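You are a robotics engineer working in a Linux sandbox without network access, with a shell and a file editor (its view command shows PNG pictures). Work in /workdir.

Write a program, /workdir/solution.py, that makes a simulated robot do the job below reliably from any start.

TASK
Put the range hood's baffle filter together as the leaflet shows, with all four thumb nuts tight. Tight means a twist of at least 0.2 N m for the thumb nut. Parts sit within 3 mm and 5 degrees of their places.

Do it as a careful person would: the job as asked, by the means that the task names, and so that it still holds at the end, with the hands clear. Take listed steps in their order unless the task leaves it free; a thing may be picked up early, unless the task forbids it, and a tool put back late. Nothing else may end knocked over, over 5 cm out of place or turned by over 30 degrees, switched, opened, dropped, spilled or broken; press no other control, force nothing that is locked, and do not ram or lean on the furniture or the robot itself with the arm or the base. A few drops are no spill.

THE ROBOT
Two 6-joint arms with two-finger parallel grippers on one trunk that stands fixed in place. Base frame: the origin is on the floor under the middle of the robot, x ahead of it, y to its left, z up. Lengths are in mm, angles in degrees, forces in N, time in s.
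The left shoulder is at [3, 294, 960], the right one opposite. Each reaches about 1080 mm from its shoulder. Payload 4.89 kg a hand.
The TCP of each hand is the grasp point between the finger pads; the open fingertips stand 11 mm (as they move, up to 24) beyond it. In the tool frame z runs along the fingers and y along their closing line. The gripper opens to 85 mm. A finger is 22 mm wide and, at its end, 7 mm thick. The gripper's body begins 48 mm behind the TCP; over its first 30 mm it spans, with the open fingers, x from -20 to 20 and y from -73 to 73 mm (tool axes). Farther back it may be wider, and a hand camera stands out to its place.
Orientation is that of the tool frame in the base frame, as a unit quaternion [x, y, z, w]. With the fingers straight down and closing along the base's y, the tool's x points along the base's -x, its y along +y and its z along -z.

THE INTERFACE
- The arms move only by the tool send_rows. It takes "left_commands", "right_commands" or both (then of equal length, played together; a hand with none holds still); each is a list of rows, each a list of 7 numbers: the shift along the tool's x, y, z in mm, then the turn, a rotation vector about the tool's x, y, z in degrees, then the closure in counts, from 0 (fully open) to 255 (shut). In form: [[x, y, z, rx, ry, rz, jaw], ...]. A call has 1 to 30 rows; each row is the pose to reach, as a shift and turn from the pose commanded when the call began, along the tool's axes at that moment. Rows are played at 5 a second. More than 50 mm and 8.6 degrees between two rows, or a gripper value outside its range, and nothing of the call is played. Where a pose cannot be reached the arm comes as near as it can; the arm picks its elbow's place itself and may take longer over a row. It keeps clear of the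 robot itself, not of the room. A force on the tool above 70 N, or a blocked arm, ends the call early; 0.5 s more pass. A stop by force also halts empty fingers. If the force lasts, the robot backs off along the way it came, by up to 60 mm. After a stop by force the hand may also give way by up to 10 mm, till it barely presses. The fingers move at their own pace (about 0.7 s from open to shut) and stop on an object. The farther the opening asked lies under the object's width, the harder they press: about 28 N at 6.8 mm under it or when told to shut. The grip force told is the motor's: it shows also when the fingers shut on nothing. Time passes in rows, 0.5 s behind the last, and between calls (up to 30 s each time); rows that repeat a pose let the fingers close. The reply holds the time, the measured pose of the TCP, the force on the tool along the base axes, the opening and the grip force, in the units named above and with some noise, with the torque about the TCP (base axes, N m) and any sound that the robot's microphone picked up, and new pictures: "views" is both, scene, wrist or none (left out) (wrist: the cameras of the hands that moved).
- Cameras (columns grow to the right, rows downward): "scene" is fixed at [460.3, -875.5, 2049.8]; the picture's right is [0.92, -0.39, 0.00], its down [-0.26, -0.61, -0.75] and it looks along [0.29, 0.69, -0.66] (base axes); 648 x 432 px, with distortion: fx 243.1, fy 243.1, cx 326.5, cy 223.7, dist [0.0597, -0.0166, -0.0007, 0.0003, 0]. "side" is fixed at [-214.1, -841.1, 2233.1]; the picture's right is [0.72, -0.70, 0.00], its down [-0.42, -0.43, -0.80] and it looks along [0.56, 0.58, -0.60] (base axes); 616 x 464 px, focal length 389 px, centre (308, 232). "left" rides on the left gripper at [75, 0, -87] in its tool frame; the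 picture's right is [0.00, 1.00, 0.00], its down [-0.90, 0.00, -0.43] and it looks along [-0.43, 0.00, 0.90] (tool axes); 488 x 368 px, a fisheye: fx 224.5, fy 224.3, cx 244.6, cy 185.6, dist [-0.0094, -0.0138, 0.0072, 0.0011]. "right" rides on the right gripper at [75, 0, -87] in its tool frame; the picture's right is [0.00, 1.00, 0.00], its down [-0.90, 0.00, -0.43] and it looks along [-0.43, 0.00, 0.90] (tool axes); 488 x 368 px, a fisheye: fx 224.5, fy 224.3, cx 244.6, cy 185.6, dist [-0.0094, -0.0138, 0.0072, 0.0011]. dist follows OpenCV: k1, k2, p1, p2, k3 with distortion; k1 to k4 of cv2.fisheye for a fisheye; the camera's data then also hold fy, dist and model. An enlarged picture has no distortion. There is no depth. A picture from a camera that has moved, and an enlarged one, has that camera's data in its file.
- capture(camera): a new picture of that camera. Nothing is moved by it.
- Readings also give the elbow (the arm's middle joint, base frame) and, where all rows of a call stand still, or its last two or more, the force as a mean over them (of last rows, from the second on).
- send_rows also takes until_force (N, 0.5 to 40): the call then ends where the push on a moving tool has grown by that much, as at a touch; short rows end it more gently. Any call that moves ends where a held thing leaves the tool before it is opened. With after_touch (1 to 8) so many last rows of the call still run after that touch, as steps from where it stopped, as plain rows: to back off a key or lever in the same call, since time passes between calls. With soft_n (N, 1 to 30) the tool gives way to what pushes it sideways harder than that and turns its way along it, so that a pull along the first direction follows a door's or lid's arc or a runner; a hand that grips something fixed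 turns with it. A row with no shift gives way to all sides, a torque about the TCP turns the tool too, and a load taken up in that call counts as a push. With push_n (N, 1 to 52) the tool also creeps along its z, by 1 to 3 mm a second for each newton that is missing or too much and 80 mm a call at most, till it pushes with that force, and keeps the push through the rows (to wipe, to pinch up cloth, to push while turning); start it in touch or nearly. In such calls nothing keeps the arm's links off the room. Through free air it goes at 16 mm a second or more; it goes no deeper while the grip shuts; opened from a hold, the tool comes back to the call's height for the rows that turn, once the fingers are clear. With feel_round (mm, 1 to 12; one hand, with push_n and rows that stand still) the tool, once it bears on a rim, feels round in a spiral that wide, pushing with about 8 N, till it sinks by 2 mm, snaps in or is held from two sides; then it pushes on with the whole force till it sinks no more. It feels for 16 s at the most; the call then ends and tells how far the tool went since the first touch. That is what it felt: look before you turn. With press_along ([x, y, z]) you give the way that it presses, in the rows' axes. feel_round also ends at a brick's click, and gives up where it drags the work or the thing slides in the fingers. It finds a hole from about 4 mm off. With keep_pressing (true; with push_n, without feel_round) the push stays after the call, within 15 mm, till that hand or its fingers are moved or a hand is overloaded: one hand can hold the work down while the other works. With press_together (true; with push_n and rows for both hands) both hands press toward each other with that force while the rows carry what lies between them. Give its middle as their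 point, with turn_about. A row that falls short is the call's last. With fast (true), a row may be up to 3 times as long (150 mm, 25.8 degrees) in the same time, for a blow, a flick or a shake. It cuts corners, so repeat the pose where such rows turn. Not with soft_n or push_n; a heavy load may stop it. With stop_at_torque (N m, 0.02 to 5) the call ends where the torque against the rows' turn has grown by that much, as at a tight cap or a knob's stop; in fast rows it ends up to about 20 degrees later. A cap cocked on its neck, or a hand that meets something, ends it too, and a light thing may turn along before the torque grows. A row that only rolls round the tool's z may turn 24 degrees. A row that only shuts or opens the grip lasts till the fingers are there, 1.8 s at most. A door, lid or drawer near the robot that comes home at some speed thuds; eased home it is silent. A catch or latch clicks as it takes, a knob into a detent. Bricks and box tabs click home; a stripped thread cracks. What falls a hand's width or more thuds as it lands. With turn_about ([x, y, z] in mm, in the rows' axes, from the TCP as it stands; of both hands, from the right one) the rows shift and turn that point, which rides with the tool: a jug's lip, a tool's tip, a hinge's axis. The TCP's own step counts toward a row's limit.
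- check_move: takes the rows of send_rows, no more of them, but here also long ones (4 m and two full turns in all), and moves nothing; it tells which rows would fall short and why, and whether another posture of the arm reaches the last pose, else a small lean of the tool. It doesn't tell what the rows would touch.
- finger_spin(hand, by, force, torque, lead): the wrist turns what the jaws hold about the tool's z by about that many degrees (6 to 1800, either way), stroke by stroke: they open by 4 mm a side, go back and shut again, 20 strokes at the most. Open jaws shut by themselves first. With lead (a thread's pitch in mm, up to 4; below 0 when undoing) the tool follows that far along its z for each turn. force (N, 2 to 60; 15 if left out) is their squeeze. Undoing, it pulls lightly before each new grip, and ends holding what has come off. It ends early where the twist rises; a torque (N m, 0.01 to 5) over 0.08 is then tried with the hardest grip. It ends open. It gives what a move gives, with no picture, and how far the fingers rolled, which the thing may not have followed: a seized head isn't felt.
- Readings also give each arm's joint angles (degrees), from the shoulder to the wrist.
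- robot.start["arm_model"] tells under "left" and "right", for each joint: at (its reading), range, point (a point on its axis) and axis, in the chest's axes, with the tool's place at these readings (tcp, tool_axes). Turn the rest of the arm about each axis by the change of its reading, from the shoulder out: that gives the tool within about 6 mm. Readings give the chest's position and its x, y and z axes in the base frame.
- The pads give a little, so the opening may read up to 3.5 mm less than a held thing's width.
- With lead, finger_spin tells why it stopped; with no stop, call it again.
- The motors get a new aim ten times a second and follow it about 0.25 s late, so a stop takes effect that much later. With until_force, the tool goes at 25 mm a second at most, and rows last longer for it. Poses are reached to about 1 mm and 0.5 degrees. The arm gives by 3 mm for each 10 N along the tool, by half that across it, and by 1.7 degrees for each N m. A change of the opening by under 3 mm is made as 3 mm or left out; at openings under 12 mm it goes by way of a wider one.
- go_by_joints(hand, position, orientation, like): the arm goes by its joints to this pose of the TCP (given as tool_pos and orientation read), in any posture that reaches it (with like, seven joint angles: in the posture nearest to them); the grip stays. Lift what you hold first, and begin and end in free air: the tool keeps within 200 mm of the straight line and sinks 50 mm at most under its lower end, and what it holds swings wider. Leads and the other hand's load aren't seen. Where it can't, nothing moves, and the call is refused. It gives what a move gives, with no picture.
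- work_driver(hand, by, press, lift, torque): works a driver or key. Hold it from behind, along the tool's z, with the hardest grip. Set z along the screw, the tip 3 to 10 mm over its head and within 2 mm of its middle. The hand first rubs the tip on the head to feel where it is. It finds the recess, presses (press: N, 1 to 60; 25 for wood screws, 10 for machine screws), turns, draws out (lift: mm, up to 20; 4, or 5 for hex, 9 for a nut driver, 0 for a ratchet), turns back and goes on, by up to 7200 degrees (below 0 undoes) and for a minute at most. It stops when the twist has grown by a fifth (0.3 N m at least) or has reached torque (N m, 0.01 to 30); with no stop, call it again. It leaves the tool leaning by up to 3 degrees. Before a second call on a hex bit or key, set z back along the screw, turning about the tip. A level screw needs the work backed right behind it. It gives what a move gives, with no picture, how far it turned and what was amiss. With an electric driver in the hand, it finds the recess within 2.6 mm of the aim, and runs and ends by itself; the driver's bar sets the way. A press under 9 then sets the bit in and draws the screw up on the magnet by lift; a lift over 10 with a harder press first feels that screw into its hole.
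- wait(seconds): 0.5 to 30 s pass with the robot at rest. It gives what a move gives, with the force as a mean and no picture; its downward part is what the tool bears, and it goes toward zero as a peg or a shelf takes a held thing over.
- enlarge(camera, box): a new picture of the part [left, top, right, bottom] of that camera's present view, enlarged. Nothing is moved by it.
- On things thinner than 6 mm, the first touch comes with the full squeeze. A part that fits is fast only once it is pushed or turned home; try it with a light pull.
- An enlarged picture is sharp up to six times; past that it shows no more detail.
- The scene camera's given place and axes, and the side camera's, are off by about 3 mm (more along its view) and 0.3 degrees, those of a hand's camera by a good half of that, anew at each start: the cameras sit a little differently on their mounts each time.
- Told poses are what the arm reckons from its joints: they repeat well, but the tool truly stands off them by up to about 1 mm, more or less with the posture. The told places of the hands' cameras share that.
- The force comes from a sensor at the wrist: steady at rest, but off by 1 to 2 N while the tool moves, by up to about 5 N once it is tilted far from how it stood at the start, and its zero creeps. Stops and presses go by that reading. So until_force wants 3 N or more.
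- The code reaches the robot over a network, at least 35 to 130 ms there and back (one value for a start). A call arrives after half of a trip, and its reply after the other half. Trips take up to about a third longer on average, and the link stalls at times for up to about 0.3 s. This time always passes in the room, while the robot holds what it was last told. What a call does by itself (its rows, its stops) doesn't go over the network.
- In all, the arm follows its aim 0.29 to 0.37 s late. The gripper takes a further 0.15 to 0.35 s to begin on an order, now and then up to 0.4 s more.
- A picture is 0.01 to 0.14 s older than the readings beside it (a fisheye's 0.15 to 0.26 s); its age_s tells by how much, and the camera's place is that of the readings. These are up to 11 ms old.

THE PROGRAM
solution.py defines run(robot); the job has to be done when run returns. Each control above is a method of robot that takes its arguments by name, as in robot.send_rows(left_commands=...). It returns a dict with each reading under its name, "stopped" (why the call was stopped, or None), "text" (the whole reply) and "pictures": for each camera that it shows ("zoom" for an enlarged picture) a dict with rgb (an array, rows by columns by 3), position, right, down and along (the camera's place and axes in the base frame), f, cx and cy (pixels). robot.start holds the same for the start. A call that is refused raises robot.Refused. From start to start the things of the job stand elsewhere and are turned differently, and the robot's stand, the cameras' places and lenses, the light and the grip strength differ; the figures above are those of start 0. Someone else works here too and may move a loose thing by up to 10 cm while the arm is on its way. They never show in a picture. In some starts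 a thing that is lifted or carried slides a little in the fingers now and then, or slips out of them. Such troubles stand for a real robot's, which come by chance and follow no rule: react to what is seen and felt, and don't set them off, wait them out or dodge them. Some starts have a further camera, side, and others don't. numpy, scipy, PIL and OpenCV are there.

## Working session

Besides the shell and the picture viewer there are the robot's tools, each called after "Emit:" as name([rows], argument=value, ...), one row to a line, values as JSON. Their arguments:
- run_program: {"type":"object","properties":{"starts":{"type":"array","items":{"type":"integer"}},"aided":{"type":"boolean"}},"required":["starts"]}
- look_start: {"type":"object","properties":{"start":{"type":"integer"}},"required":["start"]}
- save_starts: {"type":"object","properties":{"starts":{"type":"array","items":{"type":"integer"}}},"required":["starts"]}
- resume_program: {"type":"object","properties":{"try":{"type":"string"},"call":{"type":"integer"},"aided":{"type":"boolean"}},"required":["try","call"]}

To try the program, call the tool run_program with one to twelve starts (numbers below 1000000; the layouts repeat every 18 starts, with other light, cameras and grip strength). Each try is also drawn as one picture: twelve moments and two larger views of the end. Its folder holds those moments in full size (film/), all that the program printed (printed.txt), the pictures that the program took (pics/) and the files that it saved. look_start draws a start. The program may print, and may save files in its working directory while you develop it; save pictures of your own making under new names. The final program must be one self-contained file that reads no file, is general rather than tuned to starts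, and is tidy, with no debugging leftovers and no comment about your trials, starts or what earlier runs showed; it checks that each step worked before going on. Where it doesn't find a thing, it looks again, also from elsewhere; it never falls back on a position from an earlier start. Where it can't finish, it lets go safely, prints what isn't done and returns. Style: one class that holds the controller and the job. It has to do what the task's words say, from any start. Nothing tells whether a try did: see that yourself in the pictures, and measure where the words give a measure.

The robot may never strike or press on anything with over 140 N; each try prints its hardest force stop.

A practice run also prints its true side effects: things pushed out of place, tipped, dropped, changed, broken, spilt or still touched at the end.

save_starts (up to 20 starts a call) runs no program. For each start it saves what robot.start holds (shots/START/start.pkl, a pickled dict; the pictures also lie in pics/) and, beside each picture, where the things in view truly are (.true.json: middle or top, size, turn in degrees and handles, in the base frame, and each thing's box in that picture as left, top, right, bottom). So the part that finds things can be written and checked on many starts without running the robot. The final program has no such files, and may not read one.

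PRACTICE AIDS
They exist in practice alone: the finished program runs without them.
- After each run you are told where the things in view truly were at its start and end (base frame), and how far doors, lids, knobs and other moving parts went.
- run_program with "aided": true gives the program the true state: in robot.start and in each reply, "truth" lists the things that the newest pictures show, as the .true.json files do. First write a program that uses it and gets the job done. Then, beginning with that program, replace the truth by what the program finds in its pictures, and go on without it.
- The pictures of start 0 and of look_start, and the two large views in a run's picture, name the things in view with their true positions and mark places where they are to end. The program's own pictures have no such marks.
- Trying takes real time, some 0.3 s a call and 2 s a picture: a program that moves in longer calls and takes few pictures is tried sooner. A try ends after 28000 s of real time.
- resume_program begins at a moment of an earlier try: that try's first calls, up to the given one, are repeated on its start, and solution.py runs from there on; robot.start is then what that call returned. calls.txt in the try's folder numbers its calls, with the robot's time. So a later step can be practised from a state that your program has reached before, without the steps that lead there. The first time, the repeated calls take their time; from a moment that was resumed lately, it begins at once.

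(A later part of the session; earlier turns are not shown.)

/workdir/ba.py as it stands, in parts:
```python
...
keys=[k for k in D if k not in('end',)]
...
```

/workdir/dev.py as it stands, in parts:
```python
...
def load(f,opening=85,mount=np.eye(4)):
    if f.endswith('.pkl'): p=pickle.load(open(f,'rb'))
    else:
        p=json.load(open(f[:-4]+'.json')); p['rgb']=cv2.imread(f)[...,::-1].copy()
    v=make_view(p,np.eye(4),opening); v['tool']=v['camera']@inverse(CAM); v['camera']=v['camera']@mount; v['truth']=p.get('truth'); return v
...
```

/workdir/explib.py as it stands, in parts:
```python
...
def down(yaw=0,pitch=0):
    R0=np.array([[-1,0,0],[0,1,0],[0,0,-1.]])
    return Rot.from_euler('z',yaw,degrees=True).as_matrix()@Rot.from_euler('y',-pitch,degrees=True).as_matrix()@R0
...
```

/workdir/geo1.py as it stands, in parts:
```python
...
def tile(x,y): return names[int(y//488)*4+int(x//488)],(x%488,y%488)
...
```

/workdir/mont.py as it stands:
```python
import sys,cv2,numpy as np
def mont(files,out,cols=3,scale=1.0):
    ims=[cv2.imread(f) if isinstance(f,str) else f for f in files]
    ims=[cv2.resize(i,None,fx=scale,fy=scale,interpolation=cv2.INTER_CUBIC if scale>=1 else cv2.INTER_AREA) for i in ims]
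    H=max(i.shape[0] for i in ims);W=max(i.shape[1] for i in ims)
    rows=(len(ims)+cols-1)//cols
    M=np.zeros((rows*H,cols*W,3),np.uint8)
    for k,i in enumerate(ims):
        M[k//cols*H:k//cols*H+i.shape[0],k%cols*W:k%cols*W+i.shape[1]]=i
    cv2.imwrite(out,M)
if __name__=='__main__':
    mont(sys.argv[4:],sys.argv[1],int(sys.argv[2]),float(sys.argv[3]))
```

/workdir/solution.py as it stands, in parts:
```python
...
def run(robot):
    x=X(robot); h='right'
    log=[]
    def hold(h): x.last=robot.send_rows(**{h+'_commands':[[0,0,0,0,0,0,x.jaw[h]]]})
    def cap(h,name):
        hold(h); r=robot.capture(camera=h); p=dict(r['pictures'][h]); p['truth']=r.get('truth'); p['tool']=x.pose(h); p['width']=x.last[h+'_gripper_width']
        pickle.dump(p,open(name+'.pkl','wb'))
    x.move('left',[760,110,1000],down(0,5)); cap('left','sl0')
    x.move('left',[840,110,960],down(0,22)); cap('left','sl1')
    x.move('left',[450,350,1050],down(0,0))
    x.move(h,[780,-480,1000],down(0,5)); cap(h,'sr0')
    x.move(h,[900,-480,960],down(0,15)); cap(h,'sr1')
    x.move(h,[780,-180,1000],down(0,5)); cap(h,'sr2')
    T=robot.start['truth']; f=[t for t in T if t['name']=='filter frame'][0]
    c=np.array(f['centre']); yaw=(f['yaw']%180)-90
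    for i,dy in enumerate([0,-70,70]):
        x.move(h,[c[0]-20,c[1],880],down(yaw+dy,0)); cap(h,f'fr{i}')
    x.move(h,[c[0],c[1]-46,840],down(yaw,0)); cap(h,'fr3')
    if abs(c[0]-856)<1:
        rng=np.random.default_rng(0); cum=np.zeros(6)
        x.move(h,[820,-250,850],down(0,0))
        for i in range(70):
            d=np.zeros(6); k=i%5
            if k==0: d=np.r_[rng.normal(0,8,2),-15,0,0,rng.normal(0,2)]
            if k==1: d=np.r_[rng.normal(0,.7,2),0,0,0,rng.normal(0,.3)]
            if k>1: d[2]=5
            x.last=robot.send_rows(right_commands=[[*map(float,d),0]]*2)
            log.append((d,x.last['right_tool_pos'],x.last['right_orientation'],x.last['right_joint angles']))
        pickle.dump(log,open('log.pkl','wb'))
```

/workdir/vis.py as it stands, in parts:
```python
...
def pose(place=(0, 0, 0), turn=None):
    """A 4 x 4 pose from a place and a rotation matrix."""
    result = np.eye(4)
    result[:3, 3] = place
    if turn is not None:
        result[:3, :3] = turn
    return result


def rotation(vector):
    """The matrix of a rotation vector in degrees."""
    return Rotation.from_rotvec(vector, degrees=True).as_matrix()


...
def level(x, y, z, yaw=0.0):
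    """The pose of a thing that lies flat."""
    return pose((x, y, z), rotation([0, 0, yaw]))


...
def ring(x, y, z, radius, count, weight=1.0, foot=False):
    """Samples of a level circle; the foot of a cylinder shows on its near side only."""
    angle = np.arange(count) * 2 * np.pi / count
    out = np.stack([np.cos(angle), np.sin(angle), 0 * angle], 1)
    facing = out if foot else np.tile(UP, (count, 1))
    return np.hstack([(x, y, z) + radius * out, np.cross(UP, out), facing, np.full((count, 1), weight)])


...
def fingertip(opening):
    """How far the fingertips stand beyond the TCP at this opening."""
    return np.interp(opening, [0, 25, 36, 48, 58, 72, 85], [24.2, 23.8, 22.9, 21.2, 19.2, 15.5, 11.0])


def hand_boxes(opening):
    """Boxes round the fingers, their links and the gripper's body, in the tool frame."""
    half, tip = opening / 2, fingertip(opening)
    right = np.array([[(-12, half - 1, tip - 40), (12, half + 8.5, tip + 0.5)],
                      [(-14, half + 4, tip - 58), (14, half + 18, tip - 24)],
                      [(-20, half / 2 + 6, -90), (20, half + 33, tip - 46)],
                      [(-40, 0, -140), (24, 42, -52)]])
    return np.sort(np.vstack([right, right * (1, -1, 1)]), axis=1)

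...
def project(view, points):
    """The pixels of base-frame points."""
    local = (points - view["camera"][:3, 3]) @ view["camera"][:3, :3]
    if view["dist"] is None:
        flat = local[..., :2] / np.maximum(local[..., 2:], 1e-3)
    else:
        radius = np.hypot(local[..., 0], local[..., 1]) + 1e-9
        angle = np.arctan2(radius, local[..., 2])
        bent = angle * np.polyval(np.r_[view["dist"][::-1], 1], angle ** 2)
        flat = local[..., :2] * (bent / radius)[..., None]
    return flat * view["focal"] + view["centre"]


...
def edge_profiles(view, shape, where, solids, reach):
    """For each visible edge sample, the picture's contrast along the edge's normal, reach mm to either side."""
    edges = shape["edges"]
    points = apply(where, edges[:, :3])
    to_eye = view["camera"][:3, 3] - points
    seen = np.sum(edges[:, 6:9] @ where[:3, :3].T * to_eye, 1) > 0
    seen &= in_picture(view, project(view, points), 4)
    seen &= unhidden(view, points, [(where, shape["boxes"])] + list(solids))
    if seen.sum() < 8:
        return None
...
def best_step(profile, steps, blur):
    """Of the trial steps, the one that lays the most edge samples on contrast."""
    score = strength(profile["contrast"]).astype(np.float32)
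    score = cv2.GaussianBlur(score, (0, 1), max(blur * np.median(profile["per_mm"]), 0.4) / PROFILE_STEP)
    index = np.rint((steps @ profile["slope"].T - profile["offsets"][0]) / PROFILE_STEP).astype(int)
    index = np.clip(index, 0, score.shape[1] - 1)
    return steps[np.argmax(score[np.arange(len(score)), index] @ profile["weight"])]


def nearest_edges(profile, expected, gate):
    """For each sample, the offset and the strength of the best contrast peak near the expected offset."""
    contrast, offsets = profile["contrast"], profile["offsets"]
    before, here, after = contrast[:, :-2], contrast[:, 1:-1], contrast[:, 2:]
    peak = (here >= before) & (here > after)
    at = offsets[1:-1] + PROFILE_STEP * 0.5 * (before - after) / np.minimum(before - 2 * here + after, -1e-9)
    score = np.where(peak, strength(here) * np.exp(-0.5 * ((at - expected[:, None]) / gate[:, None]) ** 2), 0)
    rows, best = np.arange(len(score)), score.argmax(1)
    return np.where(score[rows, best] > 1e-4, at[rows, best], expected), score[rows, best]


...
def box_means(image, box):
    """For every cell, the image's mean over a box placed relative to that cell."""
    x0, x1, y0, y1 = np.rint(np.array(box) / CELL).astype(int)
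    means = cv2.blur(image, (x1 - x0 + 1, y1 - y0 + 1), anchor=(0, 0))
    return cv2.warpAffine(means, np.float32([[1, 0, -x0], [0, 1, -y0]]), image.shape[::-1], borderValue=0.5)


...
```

```bash
cd /workdir && python3 -c "
from dev import *
ims=[load(f'runs/006_start0/{n}.pkl')['rgb'][...,::-1] for n in 'sl0 sl1 sr0 sr2 fr0 fr3'.split()]
mont(ims,'v/a.png',3,1.0)"
```

```text
(no output)
```

View /workdir/v/a.png

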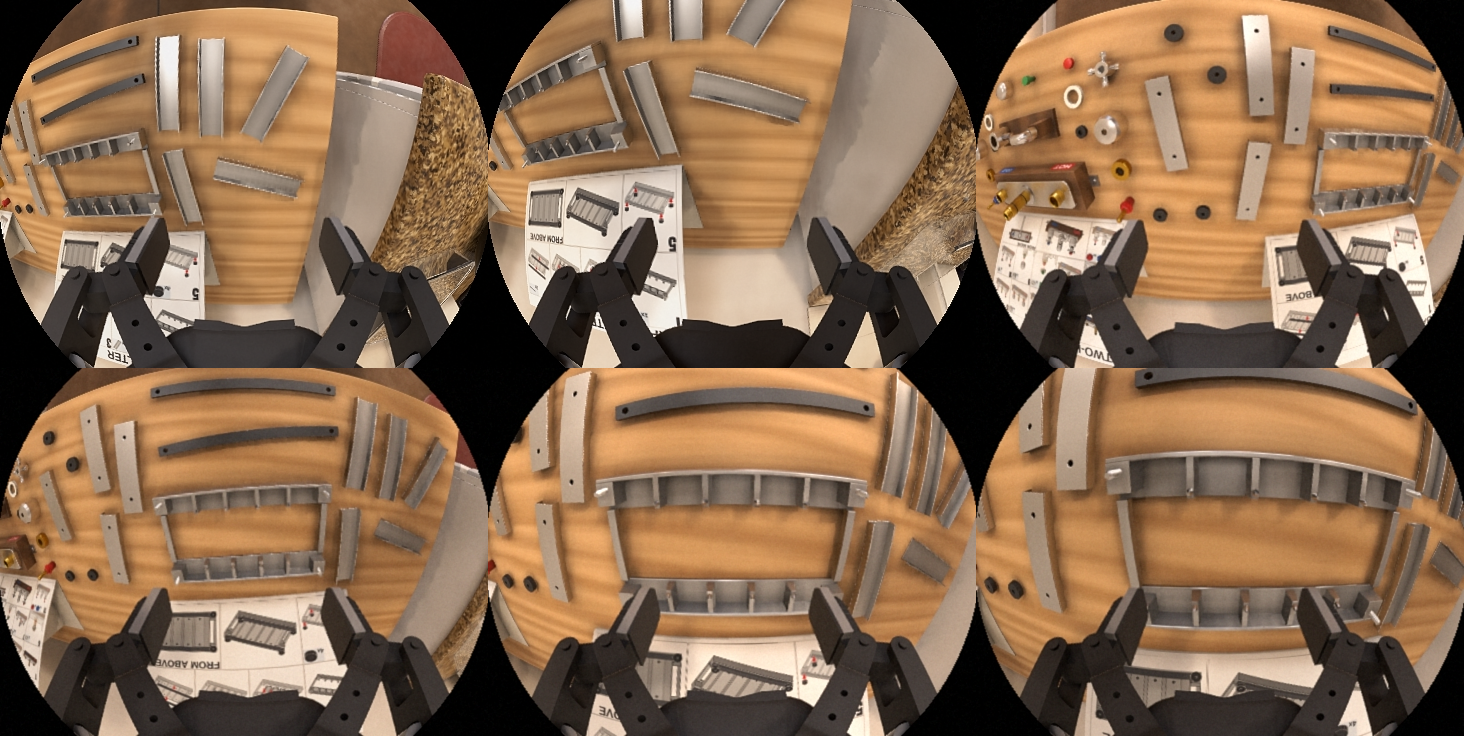

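```bash
cd /workdir && python3 -c "
import pickle,json
d=pickle.load(open('shots/0/start.pkl','rb'))
print(d.keys())
for h in ('left','right'):
    m=d['arm_model'][h]
    print(h,m if not isinstance(m,dict) else json.dumps(m))
"; cat ba.py; cat runs/006_start0/calls.txt | head -20 | cut -c1-200
```

```text
dict_keys(['stopped', 'text', 'clock', 'left_tool_pos', 'left_orientation', 'left_contact_force', 'left_torque', 'left_gripper_width', 'left_gripper_force', 'left_joint angles', 'left_elbow', 'right_tool_pos', 'right_orientation', 'right_contact_force', 'right_torque', 'right_gripper_width', 'right_gripper_force', 'right_joint angles', 'right_elbow', 'chest position', 'chest axes', 'pictures', 'arm_model'])
left {"at": [24.24, 16.5, 0.0, 83.98, 100.53, 90.02, 24.12], "range": [[-170.0, 170.0], [-95.0, 112.0], [0.0, 0.0], [2.0, 164.0], [-66.0, 273.0], [-170.0, 170.0], [-175.0, 175.0]], "point": [[60.0, 420.0, 0.0], [3.3, 294.2, 0.0], [3.3, 294.2, 0.0], [167.2, 364.1, 407.5], [518.7, 205.8, 336.2], [466.5, 90.0, 336.2], [557.8, 48.9, 236.3]], "axis": [[0.0, 0.0, -1.0], [0.4106, 0.9118, 0.0], [0.0, 0.0, 0.0], [0.4106, 0.9118, 0.0], [-0.4106, -0.9118, 0.0], [0.9118, -0.4106, 0.001], [-0.001, 0.0001, 1.0]], "slides": [false, false, false, false, false, false, false], "tcp": [557.9, 48.9, 94.3], "tool_axes": [[-1.0, 0.0021, -0.001], [0.0021, 1.0, -0.0001], [0.001, -0.0001, -1.0]]}
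right {"at": [-22.63, -5.55, 0.0, 111.98, 106.37, 89.97, -22.56], "range": [[-170.0, 170.0], [-95.0, 112.0], [0.0, 0.0], [2.0, 164.0], [-66.0, 273.0], [-170.0, 170.0], [-175.0, 175.0]], "point": [[60.0, -420.0, 0.0], [113.1, -292.6, 0.0], [113.1, -292.6, 0.0], [24.7, -397.7, 423.0], [371.8, -542.4, 312.1], [420.6, -425.2, 312.1], [512.8, -463.6, 212.0]], "axis": [[0.0, 0.0, 1.0], [0.3848, 0.923, 0.0], [0.0, 0.0, 0.0], [0.3848, 0.923, 0.0], [-0.3848, -0.923, 0.0], [-0.923, 0.3848, 0.0011], [-0.0009, 0.0009, -1.0]], "slides": [false, false, false, false, false, false, false], "tcp": [512.7, -463.5, 70.0], "tool_axes": [[-1.0, 0.0013, 0.0009], [0.0013, 1.0, 0.0009], [-0.0009, 0.0009, -1.0]]}
from dev import *
import vis
D=dict(FD)
starts=(0,2,9,13,17,6)
files=[(s,f'runs/006_start{s}/{n}.pkl') for s in starts for n in 'sr2 fr0 fr1 fr2 fr3'.split()]
files+=[(0,f'runs/004_start0/{n}.pkl') for n in 'f1 f2 f3 f4 f5 f1a f1b f2a f2b f2c f3a f3b f3c f4a f4b f5a f5b'.split()]
files+=[(0,f'runs/002_start0/{n}.pkl') for n in 'frame framez frame2 frame2z'.split()]
V=[(starts.index(s),load(f)) for s,f in files]
keys=[k for k in D if k not in('end',)]
X=np.zeros((6,10)); 
for i,s in enumerate(starts): F=truth(s)[0][1]; X[i,:4]=[F[0,3],F[1,3],740,yaw_of(F)]
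X[:,2]=[744,738,740.5,738,741.7,736]; X[:,6]=0
pp=np.zeros(2)
def mv(v,x,pp):
    w=dict(v); w['camera']=v['camera']@pose(x[4:7],rotation(x[7:10])); w['centre']=v['centre']+(pp[0] if v['dist'] is not None else pp[1]); return w
for it in range(4):
    sh=frame_edges(D); M=[]
    for i,v in V:
        r=fit(mv(v,X[i],pp),sh,level(*X[i,:4]),reach=4 if it==0 else .6,swing=1 if it==0 else 0,loose=(1,.1) if it==0 else (.1,.03))
        M.append(r)
    def res(x,sh=None):
        X=x[:60].reshape(6,10); d=dict(D); d.update(zip(keys,x[62:])); E=frame_edges(d)['edges']; out=[]
        for (i,v),r in zip(V,M):
            q=project(mv(v,X[i],x[60:62]),apply(level(*X[i,:4]),E[r['index'],:3]))
            out.append(np.sum((q-r['pixels'])*r['normal'],1)*np.sqrt(r['weight'])*(1 if v['dist'] is not None else 3))
        return np.concatenate(out+[(X[:,4:7]/2).ravel(),(X[:,7:]/.2).ravel(),(x[62:]-[FD[k] for k in keys])/2,[ (d['wf']-80)*0]])
    r=least_squares(res,np.r_[X.ravel(),pp,[D[k] for k in keys]],loss='cauchy',max_nfev=8,x_scale='jac')
    X=r.x[:60].reshape(6,10); pp=r.x[60:62]; D.update(zip(keys,r.x[62:]))
    print({k:round(float(v),2) for k,v in D.items()},pp.round(2),r.cost)
print(X.round(2))
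sh=frame_edges(D)
ims=[]
for (i,v),(s,f) in zip(V,files):
    w=mv(v,X[i],pp); r=fit(w,sh,level(*X[i,:4]),reach=.6,loose=(2,.2)); print(f[-20:],show(r['pose'])-show(level(*X[i,:4])))
    if v['dist'] is None: ims.append(draw(w,[r],1))
mont(ims[:12],'v/a.png',4)
1 1.9 s send_rows
2 2.9 s send_rows
3 2.9 s capture
4 4.3 s send_rows
5 5.2 s send_rows
6 5.3 s capture
7 8.4 s send_rows
8 10.6 s send_rows
9 11.5 s send_rows
10 11.6 s capture
11 13.1 s send_rows
12 14.1 s send_rows
13 14.1 s capture
14 16.7 s send_rows
15 17.6 s send_rows
16 17.7 s capture
17 19.2 s send_rows
18 20.2 s send_rows
19 20.2 s capture
20 22.8 s send_rows
```

```bash
cd /workdir && python3 mont.py v/a.png 3 1.0 runs/003_start0/leafz[0-5].png
```

```text
(no output)
```

View /workdir/v/a.png

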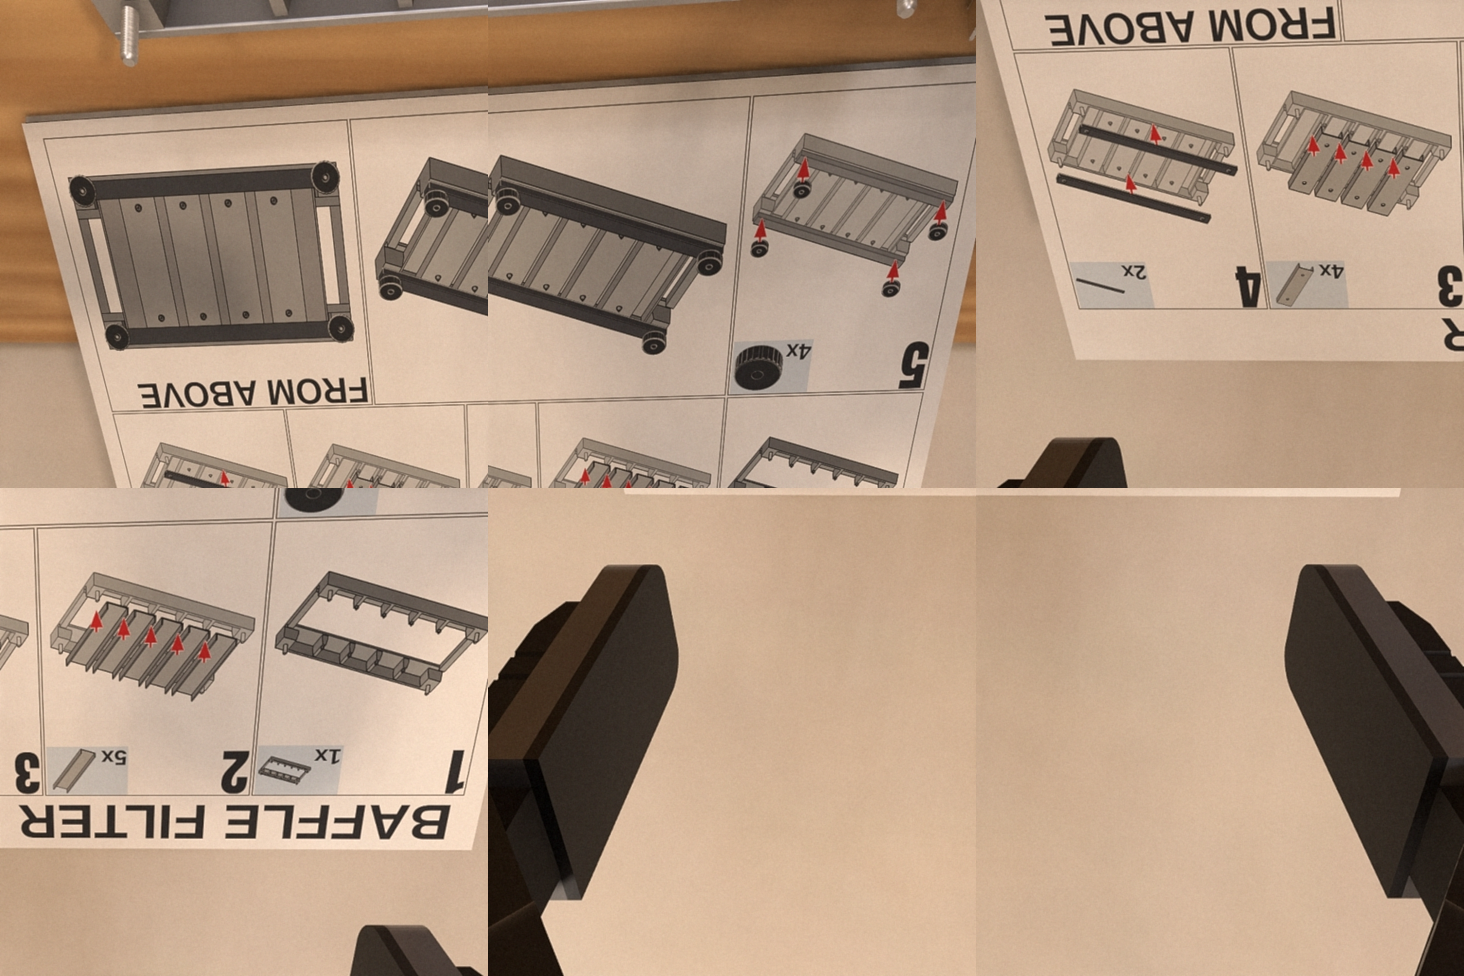

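```bash
mkdir -p /workdir/old && cd /workdir && cp vis.py dev.py t*.py ba.py old/ && cat > core.py <<'EOF'
import itertools

import cv2
import numpy as np
from scipy.optimize import least_squares
from scipy.spatial.transform import Rotation

# ---------------------------------------------------------------- poses

UP = np.array([0.0, 0.0, 1.0])


def pose(place=(0, 0, 0), turn=None):
    """A 4 x 4 pose from a place and a rotation matrix."""
    result = np.eye(4)
    result[:3, 3] = place
    if turn is not None:
        result[:3, :3] = turn
    return result


def rotation(vector):
    """The matrix of a rotation vector in degrees."""
    return cv2.Rodrigues(np.radians(np.asarray(vector, float)))[0]


def moved(where, step):
    """The pose shifted by step[:3] and turned by step[3:], in its own axes."""
    return where @ pose(step[:3], rotation(step[3:]))


def step_between(start, end):
    """The step with which moved() leads from one pose to the other."""
    change = np.linalg.inv(start) @ end
    return np.r_[change[:3, 3], Rotation.from_matrix(change[:3, :3]).as_rotvec(degrees=True)]


def level(x, y, z, yaw=0.0):
    """The pose of a thing that lies flat."""
    return pose((x, y, z), rotation([0, 0, yaw]))


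def yaw_of(where):
    """The heading of a thing or a tool, told from its y axis."""
    return np.degrees(np.arctan2(-where[0, 1], where[1, 1]))


def wrapped(angle, period=360):
    return (angle + period / 2) % period - period / 2


def apply(where, points):
    return np.asarray(points, float) @ where[:3, :3].T + where[:3, 3]


def raised(where, height):
    return pose((0, 0, height)) @ where


def apart(a, b):
    """The level distance between two poses."""
    return np.linalg.norm(a[:2, 3] - b[:2, 3])


def downward(x, y, z, yaw=0.0, pitch=0.0):
    """A tool pose with the fingers down. At yaw 0 the camera is on the robot's side; pitch swings the tips away from it."""
    return level(x, y, z, yaw) @ pose(turn=rotation([0, 180 - pitch, 0]))


def stance_of(tool):
    """The five numbers from which downward() makes this tool pose."""
    return np.r_[tool[:3, 3], yaw_of(tool), np.degrees(np.arcsin(-tool[2, 0]))]


# ---------------------------------------------------------------- the robot

ARM_BASE = {"left": np.array([60.0, 420.0, 960.0]), "right": np.array([60.0, -420.0, 960.0])}
ARM_LENGTH, ARM_OFFSET, WRIST_LINK, WRIST_TO_TCP = 817.0, 134.0, 100.0, 242.0
WIDE_OPEN = 85.0


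def reaches(hand, tool, stretch=0.987):
    """Whether the arm gets the tool there within that share of its length, and with its wrist's roll well in range."""
    wrist = tool[:3, 3] - WRIST_TO_TCP * tool[:3, 2] - ARM_BASE[hand]
    aside = np.arcsin(min(1.0, ARM_OFFSET / np.hypot(*wrist[:2])))
    heading = np.arctan2(wrist[1], wrist[0]) + (aside if hand == "left" else -aside)
    across = np.array([-np.sin(heading), np.cos(heading), 0])
    link = np.cross(tool[:3, 2], across)
    forearm_end = wrist - across * (wrist @ across) - WRIST_LINK * link / np.linalg.norm(link)
    return np.linalg.norm(forearm_end) <= stretch * ARM_LENGTH and abs(wrapped(yaw_of(tool) - np.degrees(heading))) < 125


def drawn_in(hand, tool):
    """The tool pose, drawn toward the arm's base as far as it takes to be reached."""
    way = (ARM_BASE[hand] - tool[:3, 3]) * (1, 1, 0)
    nearer = (pose(way / np.linalg.norm(way) * distance) @ tool for distance in range(0, 300, 2))
    return next((where for where in nearer if reaches(hand, where)), tool)


def fingertip(opening):
    """How far the fingertips stand beyond the TCP at this opening."""
    return np.interp(opening, [0, 25, 36, 48, 58, 72, 85], [24.2, 23.8, 22.9, 21.2, 19.2, 15.5, 11.0])


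def hand_boxes(opening):
    """Boxes round the fingers, their links and the gripper's body, in the tool frame."""
    half, tip = opening / 2, fingertip(opening)
    one_side = np.array([[(-12, half - 1, tip - 40), (12, half + 8.5, tip + 0.5)],
                         [(-14, half + 4, tip - 58), (14, half + 18, tip - 24)],
                         [(-20, half / 2 + 6, -90), (20, half + 33, tip - 46)],
                         [(-40, 0, -140), (24, 42, -52)]])
    return np.sort(np.vstack([one_side, one_side * (1, -1, 1)]), axis=1)


def box_points(boxes, count=3):
    """A grid of points through each of the boxes."""
    shares = np.array(list(itertools.product(np.linspace(0, 1, count), repeat=3)))
    return np.vstack([low + shares * (high - low) for low, high in np.asarray(boxes, float)])


def hand_points(opening):
    """Points all over the hand, its camera included, in the tool frame."""
    return box_points([*hand_boxes(opening), [(24, -22, -110), (95, 22, -70)]])


# ---------------------------------------------------------------- the parts
# Each part's origin is the middle of its underside. Troughs, covers and bars are long in x; the frame is long in y.


def line(a, b, weight=1.0, spacing=2.5):
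    """Samples of a straight edge. Columns: point, tangent, the way it has to face to be seen, weight."""
    a, b = np.array(a, float), np.array(b, float)
    length = np.linalg.norm(b - a)
    count = max(2, int(length / spacing))
    shares = ((np.arange(count) + 0.5) / count)[:, None]
    return np.hstack([a + shares * (b - a), np.tile(np.r_[(b - a) / length, UP, weight], (count, 1))])


def ring(x, y, z, radius, count, foot=False):
    """Samples of a level circle; the foot of a cylinder shows on its near side only."""
    angle = np.arange(count) * 2 * np.pi / count
    out = np.stack([np.cos(angle), np.sin(angle), 0 * angle], 1)
    facing = out if foot else np.tile(UP, (count, 1))
    return np.hstack([(x, y, z) + radius * out, np.cross(UP, out), facing, np.ones((count, 1))])


def mirrored(size, edges, boxes):
    """A whole shape from the edges and the solid boxes of its quarter at positive x and y."""
    edges, boxes = np.vstack(edges), np.array(boxes, float)
    signs = [np.array([sx, sy, 1.0]) for sx in (1, -1) for sy in (1, -1)]
    return {"size": np.array(size, float),
            "edges": np.vstack([edges * np.r_[sign, sign, sign, 1] for sign in signs]),
            "boxes": np.unique(np.sort(np.vstack([boxes * sign for sign in signs]), axis=1), axis=0)}


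FLOOR, RIM, STUD_TIP, CROSSPIECE = 3.1, 25.4, 44.4, 10.2

SHAPES = {
    "frame": mirrored(
        (160, 268, RIM),
        [line((80, 0, RIM), (80, 134, RIM), 0.5), line((80, 0, 0), (80, 134, 0), 0.5), line((76, 0, RIM), (76, 114, RIM), 0.5),
         line((44, 0, FLOOR), (44, 124, FLOOR)), line((52, 114, RIM), (52, 134, RIM)),
         line((52, 113.8, RIM), (76, 113.8, RIM)), line((52, 134, RIM), (80, 134, RIM)), ring(68, 123, STUD_TIP, 2, 10),
         *(line((0, y, CROSSPIECE), (44, y, CROSSPIECE)) for y in (124.4, 134)),
         *(line((55, y + side, 23.7), (76, y + side, 23.7)) for y in (23, 69) for side in (-2.6, 2.6))],
        [[(76, -134, 0), (80, 134, RIM)], [(44, -134, 0), (76, 134, FLOOR)], [(52, 114, 0), (76, 134, RIM)],
         [(-44, 125, 0), (44, 134, CROSSPIECE)], [(65, 120, 0), (71, 126, 44)],
         *([(46, y - 2.5, 0), (76, y + 2.5, 23.7)] for y in (23, 69))]),
    "trough": mirrored(
        (150, 36, 15),
        [line((0, 18, 15), (75, 18, 15)), line((0, 16.8, 15), (75, 16.8, 15)), line((0, 18, 0), (75, 18, 0), 0.5),
         line((75, 0, 1.2), (75, 16, 1.2), 2, 1.5)],
        [[(-75, 16.8, 0), (75, 18, 15)], [(-75, -18, 0), (75, 18, 1.2)]]),
    "cover": mirrored(
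        (150, 36, 15),
        [line((0, 18, 15), (75, 18, 15)), line((0, 18, 0), (75, 18, 0), 0.5), line((75, 0, 15), (75, 17, 15), 1, 1.5),
         ring(51, 0, 15, 3, 10)],
        [[(-75, -18, 0), (75, 18, 15)]]),
    "bar": mirrored(
        (268, 16, 9),
        [*(line((0, 8, z), (134, 8, z)) for z in (0, 9)), *(line((134, 0, z), (134, 8, z), 2, 1.5) for z in (0, 9)),
         ring(123, 0, 9, 4, 12)],
        [[(-134, -8, 0), (134, 8, 9)]]),
    "nut": mirrored(
        (27, 27, 15),
        [ring(0, 0, 15, 13.3, 48)[:12], ring(0, 0, 0, 13.3, 48, foot=True)[:12], ring(0, 0, 15, 3.1, 16)[:4]],
        [[(-9.5, -9.5, 0), (9.5, 9.5, 15)]]),
}

# The leaflet's steps in their order: each part's kind and its seat in the frame.
STEPS = ([("trough", level(0, y, FLOOR)) for y in (-92, -46, 0, 46, 92)]
         + [("cover", level(0, y, RIM - 15)) for y in (69, 23, -23, -69)]
         + [("bar", level(x, 0, RIM, 90)) for x in (-68, 68)]
         + [("nut", level(x, y, RIM + 9)) for x, y in ((68, 123), (-68, -123), (-68, 123), (68, -123))])


def footprint(kind, where, margin=0.0):
    """The corners of a part's outline on the table."""
    half = SHAPES[kind]["size"] / 2 + margin
    return apply(where, half * [(1, 1, 0), (1, -1, 0), (-1, -1, 0), (-1, 1, 0)])[:, :2].astype(np.float32)


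def overlap(a, b):
    """How much of the smaller of two outlines lies within the other."""
    return cv2.intersectConvexConvex(a, b)[0] / min(cv2.contourArea(a), cv2.contourArea(b))


# ---------------------------------------------------------------- pictures


def make_view(picture, tool, opening, mount):
    """What is needed of a hand camera's picture; mount corrects the camera's told pose."""
    axes = Rotation.from_matrix(np.stack([picture["right"], picture["down"], picture["along"]], 1)).as_matrix()
    told = pose(picture["position"], axes)
    return {"rgb": cv2.GaussianBlur(np.asarray(picture["rgb"], np.float32), (0, 0), 0.7),
            "told": told, "camera": told @ mount, "tool": tool, "opening": opening,
            "focal": np.array([picture["f"], picture.get("fy", picture["f"])]),
            "centre": np.array([picture["cx"], picture["cy"]]) - 0.6,
            "dist": np.array(picture["dist"]) if picture.get("model") == "fisheye" else None}


def project(view, points):
    """The pixels of base-frame points."""
    local = (points - view["camera"][:3, 3]) @ view["camera"][:3, :3]
    if view["dist"] is None:
        flat = local[..., :2] / np.maximum(local[..., 2:], 1e-3)
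    else:
        radius = np.hypot(local[..., 0], local[..., 1]) + 1e-9
        angle = np.arctan2(radius, local[..., 2])
        bent = angle * np.polyval(np.r_[view["dist"][::-1], 1], angle ** 2)
        flat = local[..., :2] * (bent / radius)[..., None]
    return flat * view["focal"] + view["centre"]


def in_picture(view, pixels, margin):
    height, width = view["rgb"].shape[:2]
    inside = np.all((pixels > margin) & (pixels < np.array([width, height]) - 1 - margin), axis=-1)
    if view["dist"] is not None:
        inside &= np.linalg.norm(pixels - view["centre"], axis=-1) < width / 2 - 5 - margin
    return inside


def in_sight(view, points, solids=(), margin=1):
    """Which points the picture shows, past the hand and the solids (pairs of kind and pose)."""
    seen = in_picture(view, project(view, points), margin)
    for boxes, where in [(hand_boxes(view["opening"]), view["tool"])] + [(SHAPES[kind]["boxes"], at) for kind, at in solids]:
        back = np.linalg.inv(where)
        eye = apply(back, view["camera"][:3, 3])
        rays = apply(back, points) - eye
        scale = 1 / np.where(np.abs(rays) < 1e-9, 1e-9, rays)
        for low, high in boxes:
            a, b = (low + 0.25 - eye) * scale, (high - 0.25 - eye) * scale
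            enter, leave = np.minimum(a, b).max(-1), np.maximum(a, b).min(-1)
            seen &= ~((enter < leave) & (enter < 1) & (leave > 0))
    return seen


def sample(view, pixels):
    """The colours at a two-dimensional array of pixels."""
    pixels = pixels.astype(np.float32)
    return cv2.remap(view["rgb"], pixels[..., 0], pixels[..., 1], cv2.INTER_LINEAR, borderMode=cv2.BORDER_REPLICATE)


# ---------------------------------------------------------------- laying a shape on a picture's edges

PROFILE_STEP = 0.5


def edge_profiles(view, kind, where, solids, reach):
    """For each visible edge sample, the picture's contrast along the edge's normal, reach mm to either side."""
    edges = SHAPES[kind]["edges"]
    points = apply(where, edges[:, :3])
    to_eye = view["camera"][:3, 3] - points
    seen = np.sum(edges[:, 6:9] @ where[:3, :3].T * to_eye, 1) > 0
    seen &= in_sight(view, points, [(kind, where), *solids], margin=4)
    if seen.sum() < 8:
        return None
    edges, points = edges[seen], points[seen]
    pixels = project(view, points)
    along = project(view, points + 0.5 * edges[:, 3:6] @ where[:3, :3].T) - pixels
    along /= np.linalg.norm(along, axis=1, keepdims=True) + 1e-9
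    normal = along[:, ::-1] * (1, -1)
    slope = np.stack([np.sum((project(view, apply(moved(where, step), edges[:, :3])) - pixels) * normal, 1) / 0.05
                      for step in 0.05 * np.eye(6)], 1)
    per_mm = view["focal"][0] / np.linalg.norm(to_eye[seen], axis=1)
    count = int(np.ceil((reach * per_mm.max() + 3) / PROFILE_STEP))
    offsets = np.arange(-count - 1, count + 2) * PROFILE_STEP
    grid = pixels[:, None] + offsets[None, :, None] * normal[:, None]
    colours = np.mean([sample(view, grid + shift * (per_mm[:, None] * along)[:, None])
                       for shift in (-0.6, -0.3, 0, 0.3, 0.6)], axis=0)
    change = (colours[:, 2:] - colours[:, :-2]) / (2 * PROFILE_STEP)
    contrast = np.hypot(change.mean(2), change[..., 0] - change[..., 2]) / (colours.mean((1, 2))[:, None] + 30)
    contrast *= in_picture(view, grid[:, 1:-1], 1)
    return {"points": edges[:, :3], "weight": edges[:, 9], "pixels": pixels, "normal": normal, "slope": slope,
            "per_mm": per_mm, "offsets": offsets[1:-1], "contrast": contrast,
            "index": np.flatnonzero(seen),  #DEV
            }


def strength(contrast):
    return contrast / (contrast + 0.05)


def best_step(profile, steps, blur):
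    """Of the trial steps, the one that lays the most edge samples on contrast."""
    score = strength(profile["contrast"]).astype(np.float32)
    score = cv2.GaussianBlur(score, (0, 1), max(blur * np.median(profile["per_mm"]), 0.4) / PROFILE_STEP)
    index = np.rint((steps @ profile["slope"].T - profile["offsets"][0]) / PROFILE_STEP).astype(int)
    index = np.clip(index, 0, score.shape[1] - 1)
    return steps[np.argmax(score[np.arange(len(score)), index] @ profile["weight"])]


def nearest_edges(profile, expected, gate):
    """For each sample, the offset and the strength of the best contrast peak near the expected offset."""
    contrast, offsets = profile["contrast"], profile["offsets"]
    before, here, after = contrast[:, :-2], contrast[:, 1:-1], contrast[:, 2:]
    peak = (here >= before) & (here > after)
    at = offsets[1:-1] + PROFILE_STEP * 0.5 * (before - after) / np.minimum(before - 2 * here + after, -1e-9)
    score = np.where(peak, strength(here) * np.exp(-0.5 * ((at - expected[:, None]) / gate[:, None]) ** 2), 0)
    rows, best = np.arange(len(score)), score.argmax(1)
    return np.where(score[rows, best] > 1e-4, at[rows, best], expected), score[rows, best]


def fit(view, kind, guess, search, give, solids=()):
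    """Lay a part's shape on the picture's edges.

    search tells how far from the guess to look, and give how freely the last fit may yield: both for the
    shifts along and the turns about the part's own axes. The quality is 0 where too little is in view.
    """
    unseen = {"pose": guess, "quality": 0.0}
    where, search = guess, np.array(search, float)
    while (reach := search[:3].max()) > 0.7:
        profile = edge_profiles(view, kind, where, solids, 1.5 * reach + np.radians(search[3:].max()) * SHAPES[kind]["size"].max() / 2)
        if profile is None:
            return unseen
        steps = np.stack(np.meshgrid(*(np.linspace(-far, far, 13 if far else 1) for far in search)), -1).reshape(-1, 6)
        where = moved(where, best_step(profile, steps, reach / 8))
        search = search / 3.5
    prior = 1 / np.array(give, float) ** 2
    for gates in ((1.0, 0.7, 0.5), (0.5, 0.35, 0.3, 0.3)):
        profile = edge_profiles(view, kind, where, solids, 2.5)
        if profile is None:
            return unseen
        so_far, step, slope = step_between(guess, where), np.zeros(6), profile["slope"]
        for gate in gates:
            found, score = nearest_edges(profile, slope @ step, np.hypot(gate * profile["per_mm"], 0.6))
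            weight = profile["weight"] * score / (0.25 * np.hypot(profile["per_mm"], 2.5)) ** 2
            step = np.linalg.solve(slope.T @ (slope * weight[:, None]) + np.diag(prior), slope.T @ (weight * found) - prior * so_far)
        where = moved(where, step)
    return {"pose": where, "quality": np.average(score, weights=profile["weight"]), "points": profile["points"],
            "pixels": profile["pixels"] + found[:, None] * profile["normal"], "normal": profile["normal"], "weight": weight,
            "index": profile["index"], "score": score,  #DEV
            }


def fit_lying(view, kind, guess, reach, solids=(), sink=0.3):
    """Fit a part that lies flat, within reach mm of the guess and about sink mm of its height."""
    swing = 0 if kind == "nut" else min(reach / 2, 4)
    return fit(view, kind, guess, (reach, reach, 0, 0, 0, swing), (20, 20, sink, 0.1, 0.1, 10), solids)


# ---------------------------------------------------------------- finding things from above

CELL = 2.0


def top_view(view, height, solids=()):
    """The picture laid flat at this height: where each cell lies, if it is seen, and how unlike the wood and how dark it is."""
    eye = view["camera"][:3, 3]
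    span = min(1.5 * (eye[2] - height), 420)
    offsets = np.arange(-span, span, CELL)
    points = np.stack(np.meshgrid(eye[0] + offsets, eye[1] + offsets, height), -1)[:, :, 0]
    seen = in_sight(view, points, solids)
    colour = sample(view, project(view, points)) + 4
    warmth = (colour[..., 0] - colour[..., 2]) / (colour[..., 0] + colour[..., 2])
    light = colour.mean(2)
    wood = seen & (warmth >= np.percentile(warmth[seen], 70))
    wood &= light >= np.percentile(light[wood], 20)
    return {"points": points, "seen": seen,
            "foreign": np.clip((0.85 - warmth / np.median(warmth[wood])) / 0.35, 0, 1),
            "gaudy": warmth > 1.3 * np.median(warmth[wood]),
            "dark": np.clip((0.68 - light / np.median(light[wood])) / 0.2, 0, 1)}


# Outlines seen from above: the least score, the boxes (x from, x to, y from, y to) that show the thing, and those that show wood.
OUTLINES = {
    "channel": (0.68, [(-72, 72, -15, 15)], [(-70, 70, 23, 29), (-70, 70, -29, -23), (81, 89, -14, 14), (-89, -81, -14, 14)]),
    "bar": (0.72, [(-131, 131, -5, 5)], [(-130, 130, 13, 19), (-130, 130, -19, -13), (139, 149, -6, 6), (-149, -139, -6, 6)]),
    "frame": (0.5, [(52, 76, -130, 130), (-76, -52, -130, 130), (-40, 40, 127, 132), (-40, 40, -132, -127)],
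              [(88, 96, -130, 130), (-96, -88, -130, 130), (-76, 76, 142, 150), (-76, 76, -150, -142)]),
}


def box_means(image, box):
    """For every cell, the image's mean over a box placed relative to that cell."""
    x0, x1, y0, y1 = np.rint(np.array(box) / CELL).astype(int)
    means = cv2.blur(image, (x1 - x0 + 1, y1 - y0 + 1), anchor=(0, 0))
    return cv2.warpAffine(means, np.float32([[1, 0, -x0], [0, 1, -y0]]), image.shape[::-1], borderValue=0.5)


def peaks(score, least):
    """The cells where the score is at least so high, and higher than all round."""
    return zip(*np.nonzero((score >= least) & (score >= cv2.dilate(score, np.ones((13, 13), np.uint8)))))


def find_outlines(flat, names):
    """Places where the named outlines stand out from the wood, as (score, name, x, y, yaw)."""
    image = np.where(flat["seen"], flat["foreign"], 0.5).astype(np.float32)
    pad = image.shape[0] // 5
    image = cv2.copyMakeBorder(image, pad, pad, pad, pad, cv2.BORDER_CONSTANT, value=0.5)
    size = image.shape[::-1]
    best = {name: np.full(image.shape, -1, np.float32) for name in names}
    best_yaw = {name: np.zeros(image.shape) for name in names}
    for yaw in np.arange(-90, 90, 2.5):
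        turn = cv2.getRotationMatrix2D((size[0] / 2, size[1] / 2), yaw, 1)
        turned = cv2.warpAffine(image, turn, size, borderValue=0.5)
        for name in names:
            thing, wood = (sum(box_means(turned, box) for box in boxes) / len(boxes) for boxes in OUTLINES[name][1:])
            score = cv2.warpAffine(thing - wood, turn, size, flags=cv2.INTER_LINEAR | cv2.WARP_INVERSE_MAP)
            best_yaw[name][score > best[name]] = yaw
            best[name] = np.maximum(best[name], score)
    left, top = flat["points"][0, 0, :2] - pad * CELL
    return [(best[name][row, column], name, left + column * CELL, top + row * CELL, best_yaw[name][row, column])
            for name in names for row, column in peaks(best[name], OUTLINES[name][0])]


def find_discs(flat):
    """Places of dark grey discs of a nut's size, as (score, name, x, y, yaw)."""
    disc = np.where(flat["seen"], flat["foreign"] * (0.3 + 0.7 * flat["dark"]), 0.4).astype(np.float32)
    around = np.where(flat["seen"], flat["foreign"], 0.3).astype(np.float32)
    radius = np.hypot(*np.mgrid[-12:13, -12:13]) * CELL
    inner, outer = (radius > 7) & (radius <= 12.5), (radius >= 18) & (radius <= 23)
    score = cv2.filter2D(disc, -1, inner / inner.sum()) - 2 * cv2.filter2D(around, -1, outer / outer.sum())
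    return [(score[cell], "nut", *flat["points"][cell][:2], 0.0) for cell in peaks(score, 0.35)]


def shows_holes(view, where):
    """Whether a channel lying there has a cover's holes on top; None where their places are out of sight."""
    contrasts = []
    for x in (-51, 51):
        points = apply(where, np.vstack([ring(x, 0, 15, radius, 12)[:, :3] for radius in (1.2, 7)]))
        if in_sight(view, points).all():
            light = sample(view, project(view, points)[None])[0].mean(1)
            contrasts.append(1 - light[:12].mean() / np.median(light[12:]))
    return np.mean(contrasts) > 0.09 if contrasts else None
EOF
cat > dev.py <<'EOF'
import pickle,json,glob,numpy as np,cv2
from core import *
from mont import mont
c,s=np.cos(np.radians(25.46)),np.sin(np.radians(25.46))
CAM=pose((75,0,-87),np.array([[0,1,0],[-c,0,-s],[-s,0,c]]).T)
def load(f,opening=85,mount=np.eye(4)):
    if f.endswith('.pkl'): p=pickle.load(open(f,'rb'))
    else:
        p=json.load(open(f[:-4]+'.json')); p['rgb']=cv2.imread(f)[...,::-1].copy()
    if 'camera' in p and 'told' in p:
        p['raw']=p['rgb']; p['rgb']=cv2.GaussianBlur(np.asarray(p["rgb"], np.float32), (0, 0), 0.7); return p
    v=make_view(p,np.eye(4),opening,mount); v['tool']=v['told']@np.linalg.inv(CAM); v['truth']=p.get('truth'); v['raw']=p['rgb']; return v
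def draw(v,fits,scale=2,label=None):
    im=cv2.resize(v['raw'][...,::-1],None,fx=scale,fy=scale,interpolation=cv2.INTER_CUBIC)
    for r in fits:
        if r is None or 'points' not in r: continue
        for q,sc in zip((project(v,apply(r['pose'],r['points']))+.5)*scale-.5,r['score']):
            cv2.circle(im,(int(q[0]*8),int(q[1]*8)),6,(0,255,0) if sc>.2 else (0,0,255),-1,cv2.LINE_AA,3)
    if label: cv2.putText(im,str(label),(5,18),0,.6,(0,255,255),2)
    return im
KIND={'filter frame':'frame','grease trough':'trough','baffle cover':'cover','clamp bar':'bar','thumb nut':'nut'}
def truth(s):
    T={}
    for f in glob.glob(f'/workdir/shots/{s%18}/pics/*.true.json'):
        for t in json.load(open(f))['things']:
            k=KIND[t['name']]; T[(k,tuple(t['centre']))]=(k,level(*t['centre'][:2],740,t['yaw']+(0 if k=='bar' else 90)))
    return list(T.values())
def show(w): return np.round(np.r_[w[:3,3],step_between(level(0,0,0,yaw_of(w)),w)[3:5],yaw_of(w)],2)
np.set_printoptions(suppress=True,linewidth=200)
EOF
python3 -c "
from dev import *
t=downward(800,0,800,30,10); print(t.round(3),stance_of(t))
from explib import down; print(down(30,10).round(3))
for r in range(900,930,3): print(r,reaches('right',downward(60+r,-420,765)),reaches('right',downward(60+r,-420,830)))
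print(load('runs/006_start0/fr0.pkl')['truth'][0])
"
```

```text
[[ -0.853  -0.5     0.15  800.   ]
 [ -0.492   0.866   0.087   0.   ]
 [ -0.174   0.     -0.985 800.   ]
 [  0.      0.      0.      1.   ]] [800.   0. 800.  30.  10.]
[[-0.853 -0.5    0.15 ]
 [-0.492  0.866  0.087]
 [-0.174  0.    -0.985]]
900 True True
903 True True
906 True True
909 True False
912 True False
915 False False
918 False False
921 False False
924 False False
927 False False
{'name': 'filter frame', 'centre': [856.0, -181.0, 763.0], 'size': [268.0, 160.0, 46.0], 'yaw': 95.0, 'tilt': 0, 'foot_top_z': [740.0, 786.0]}
```

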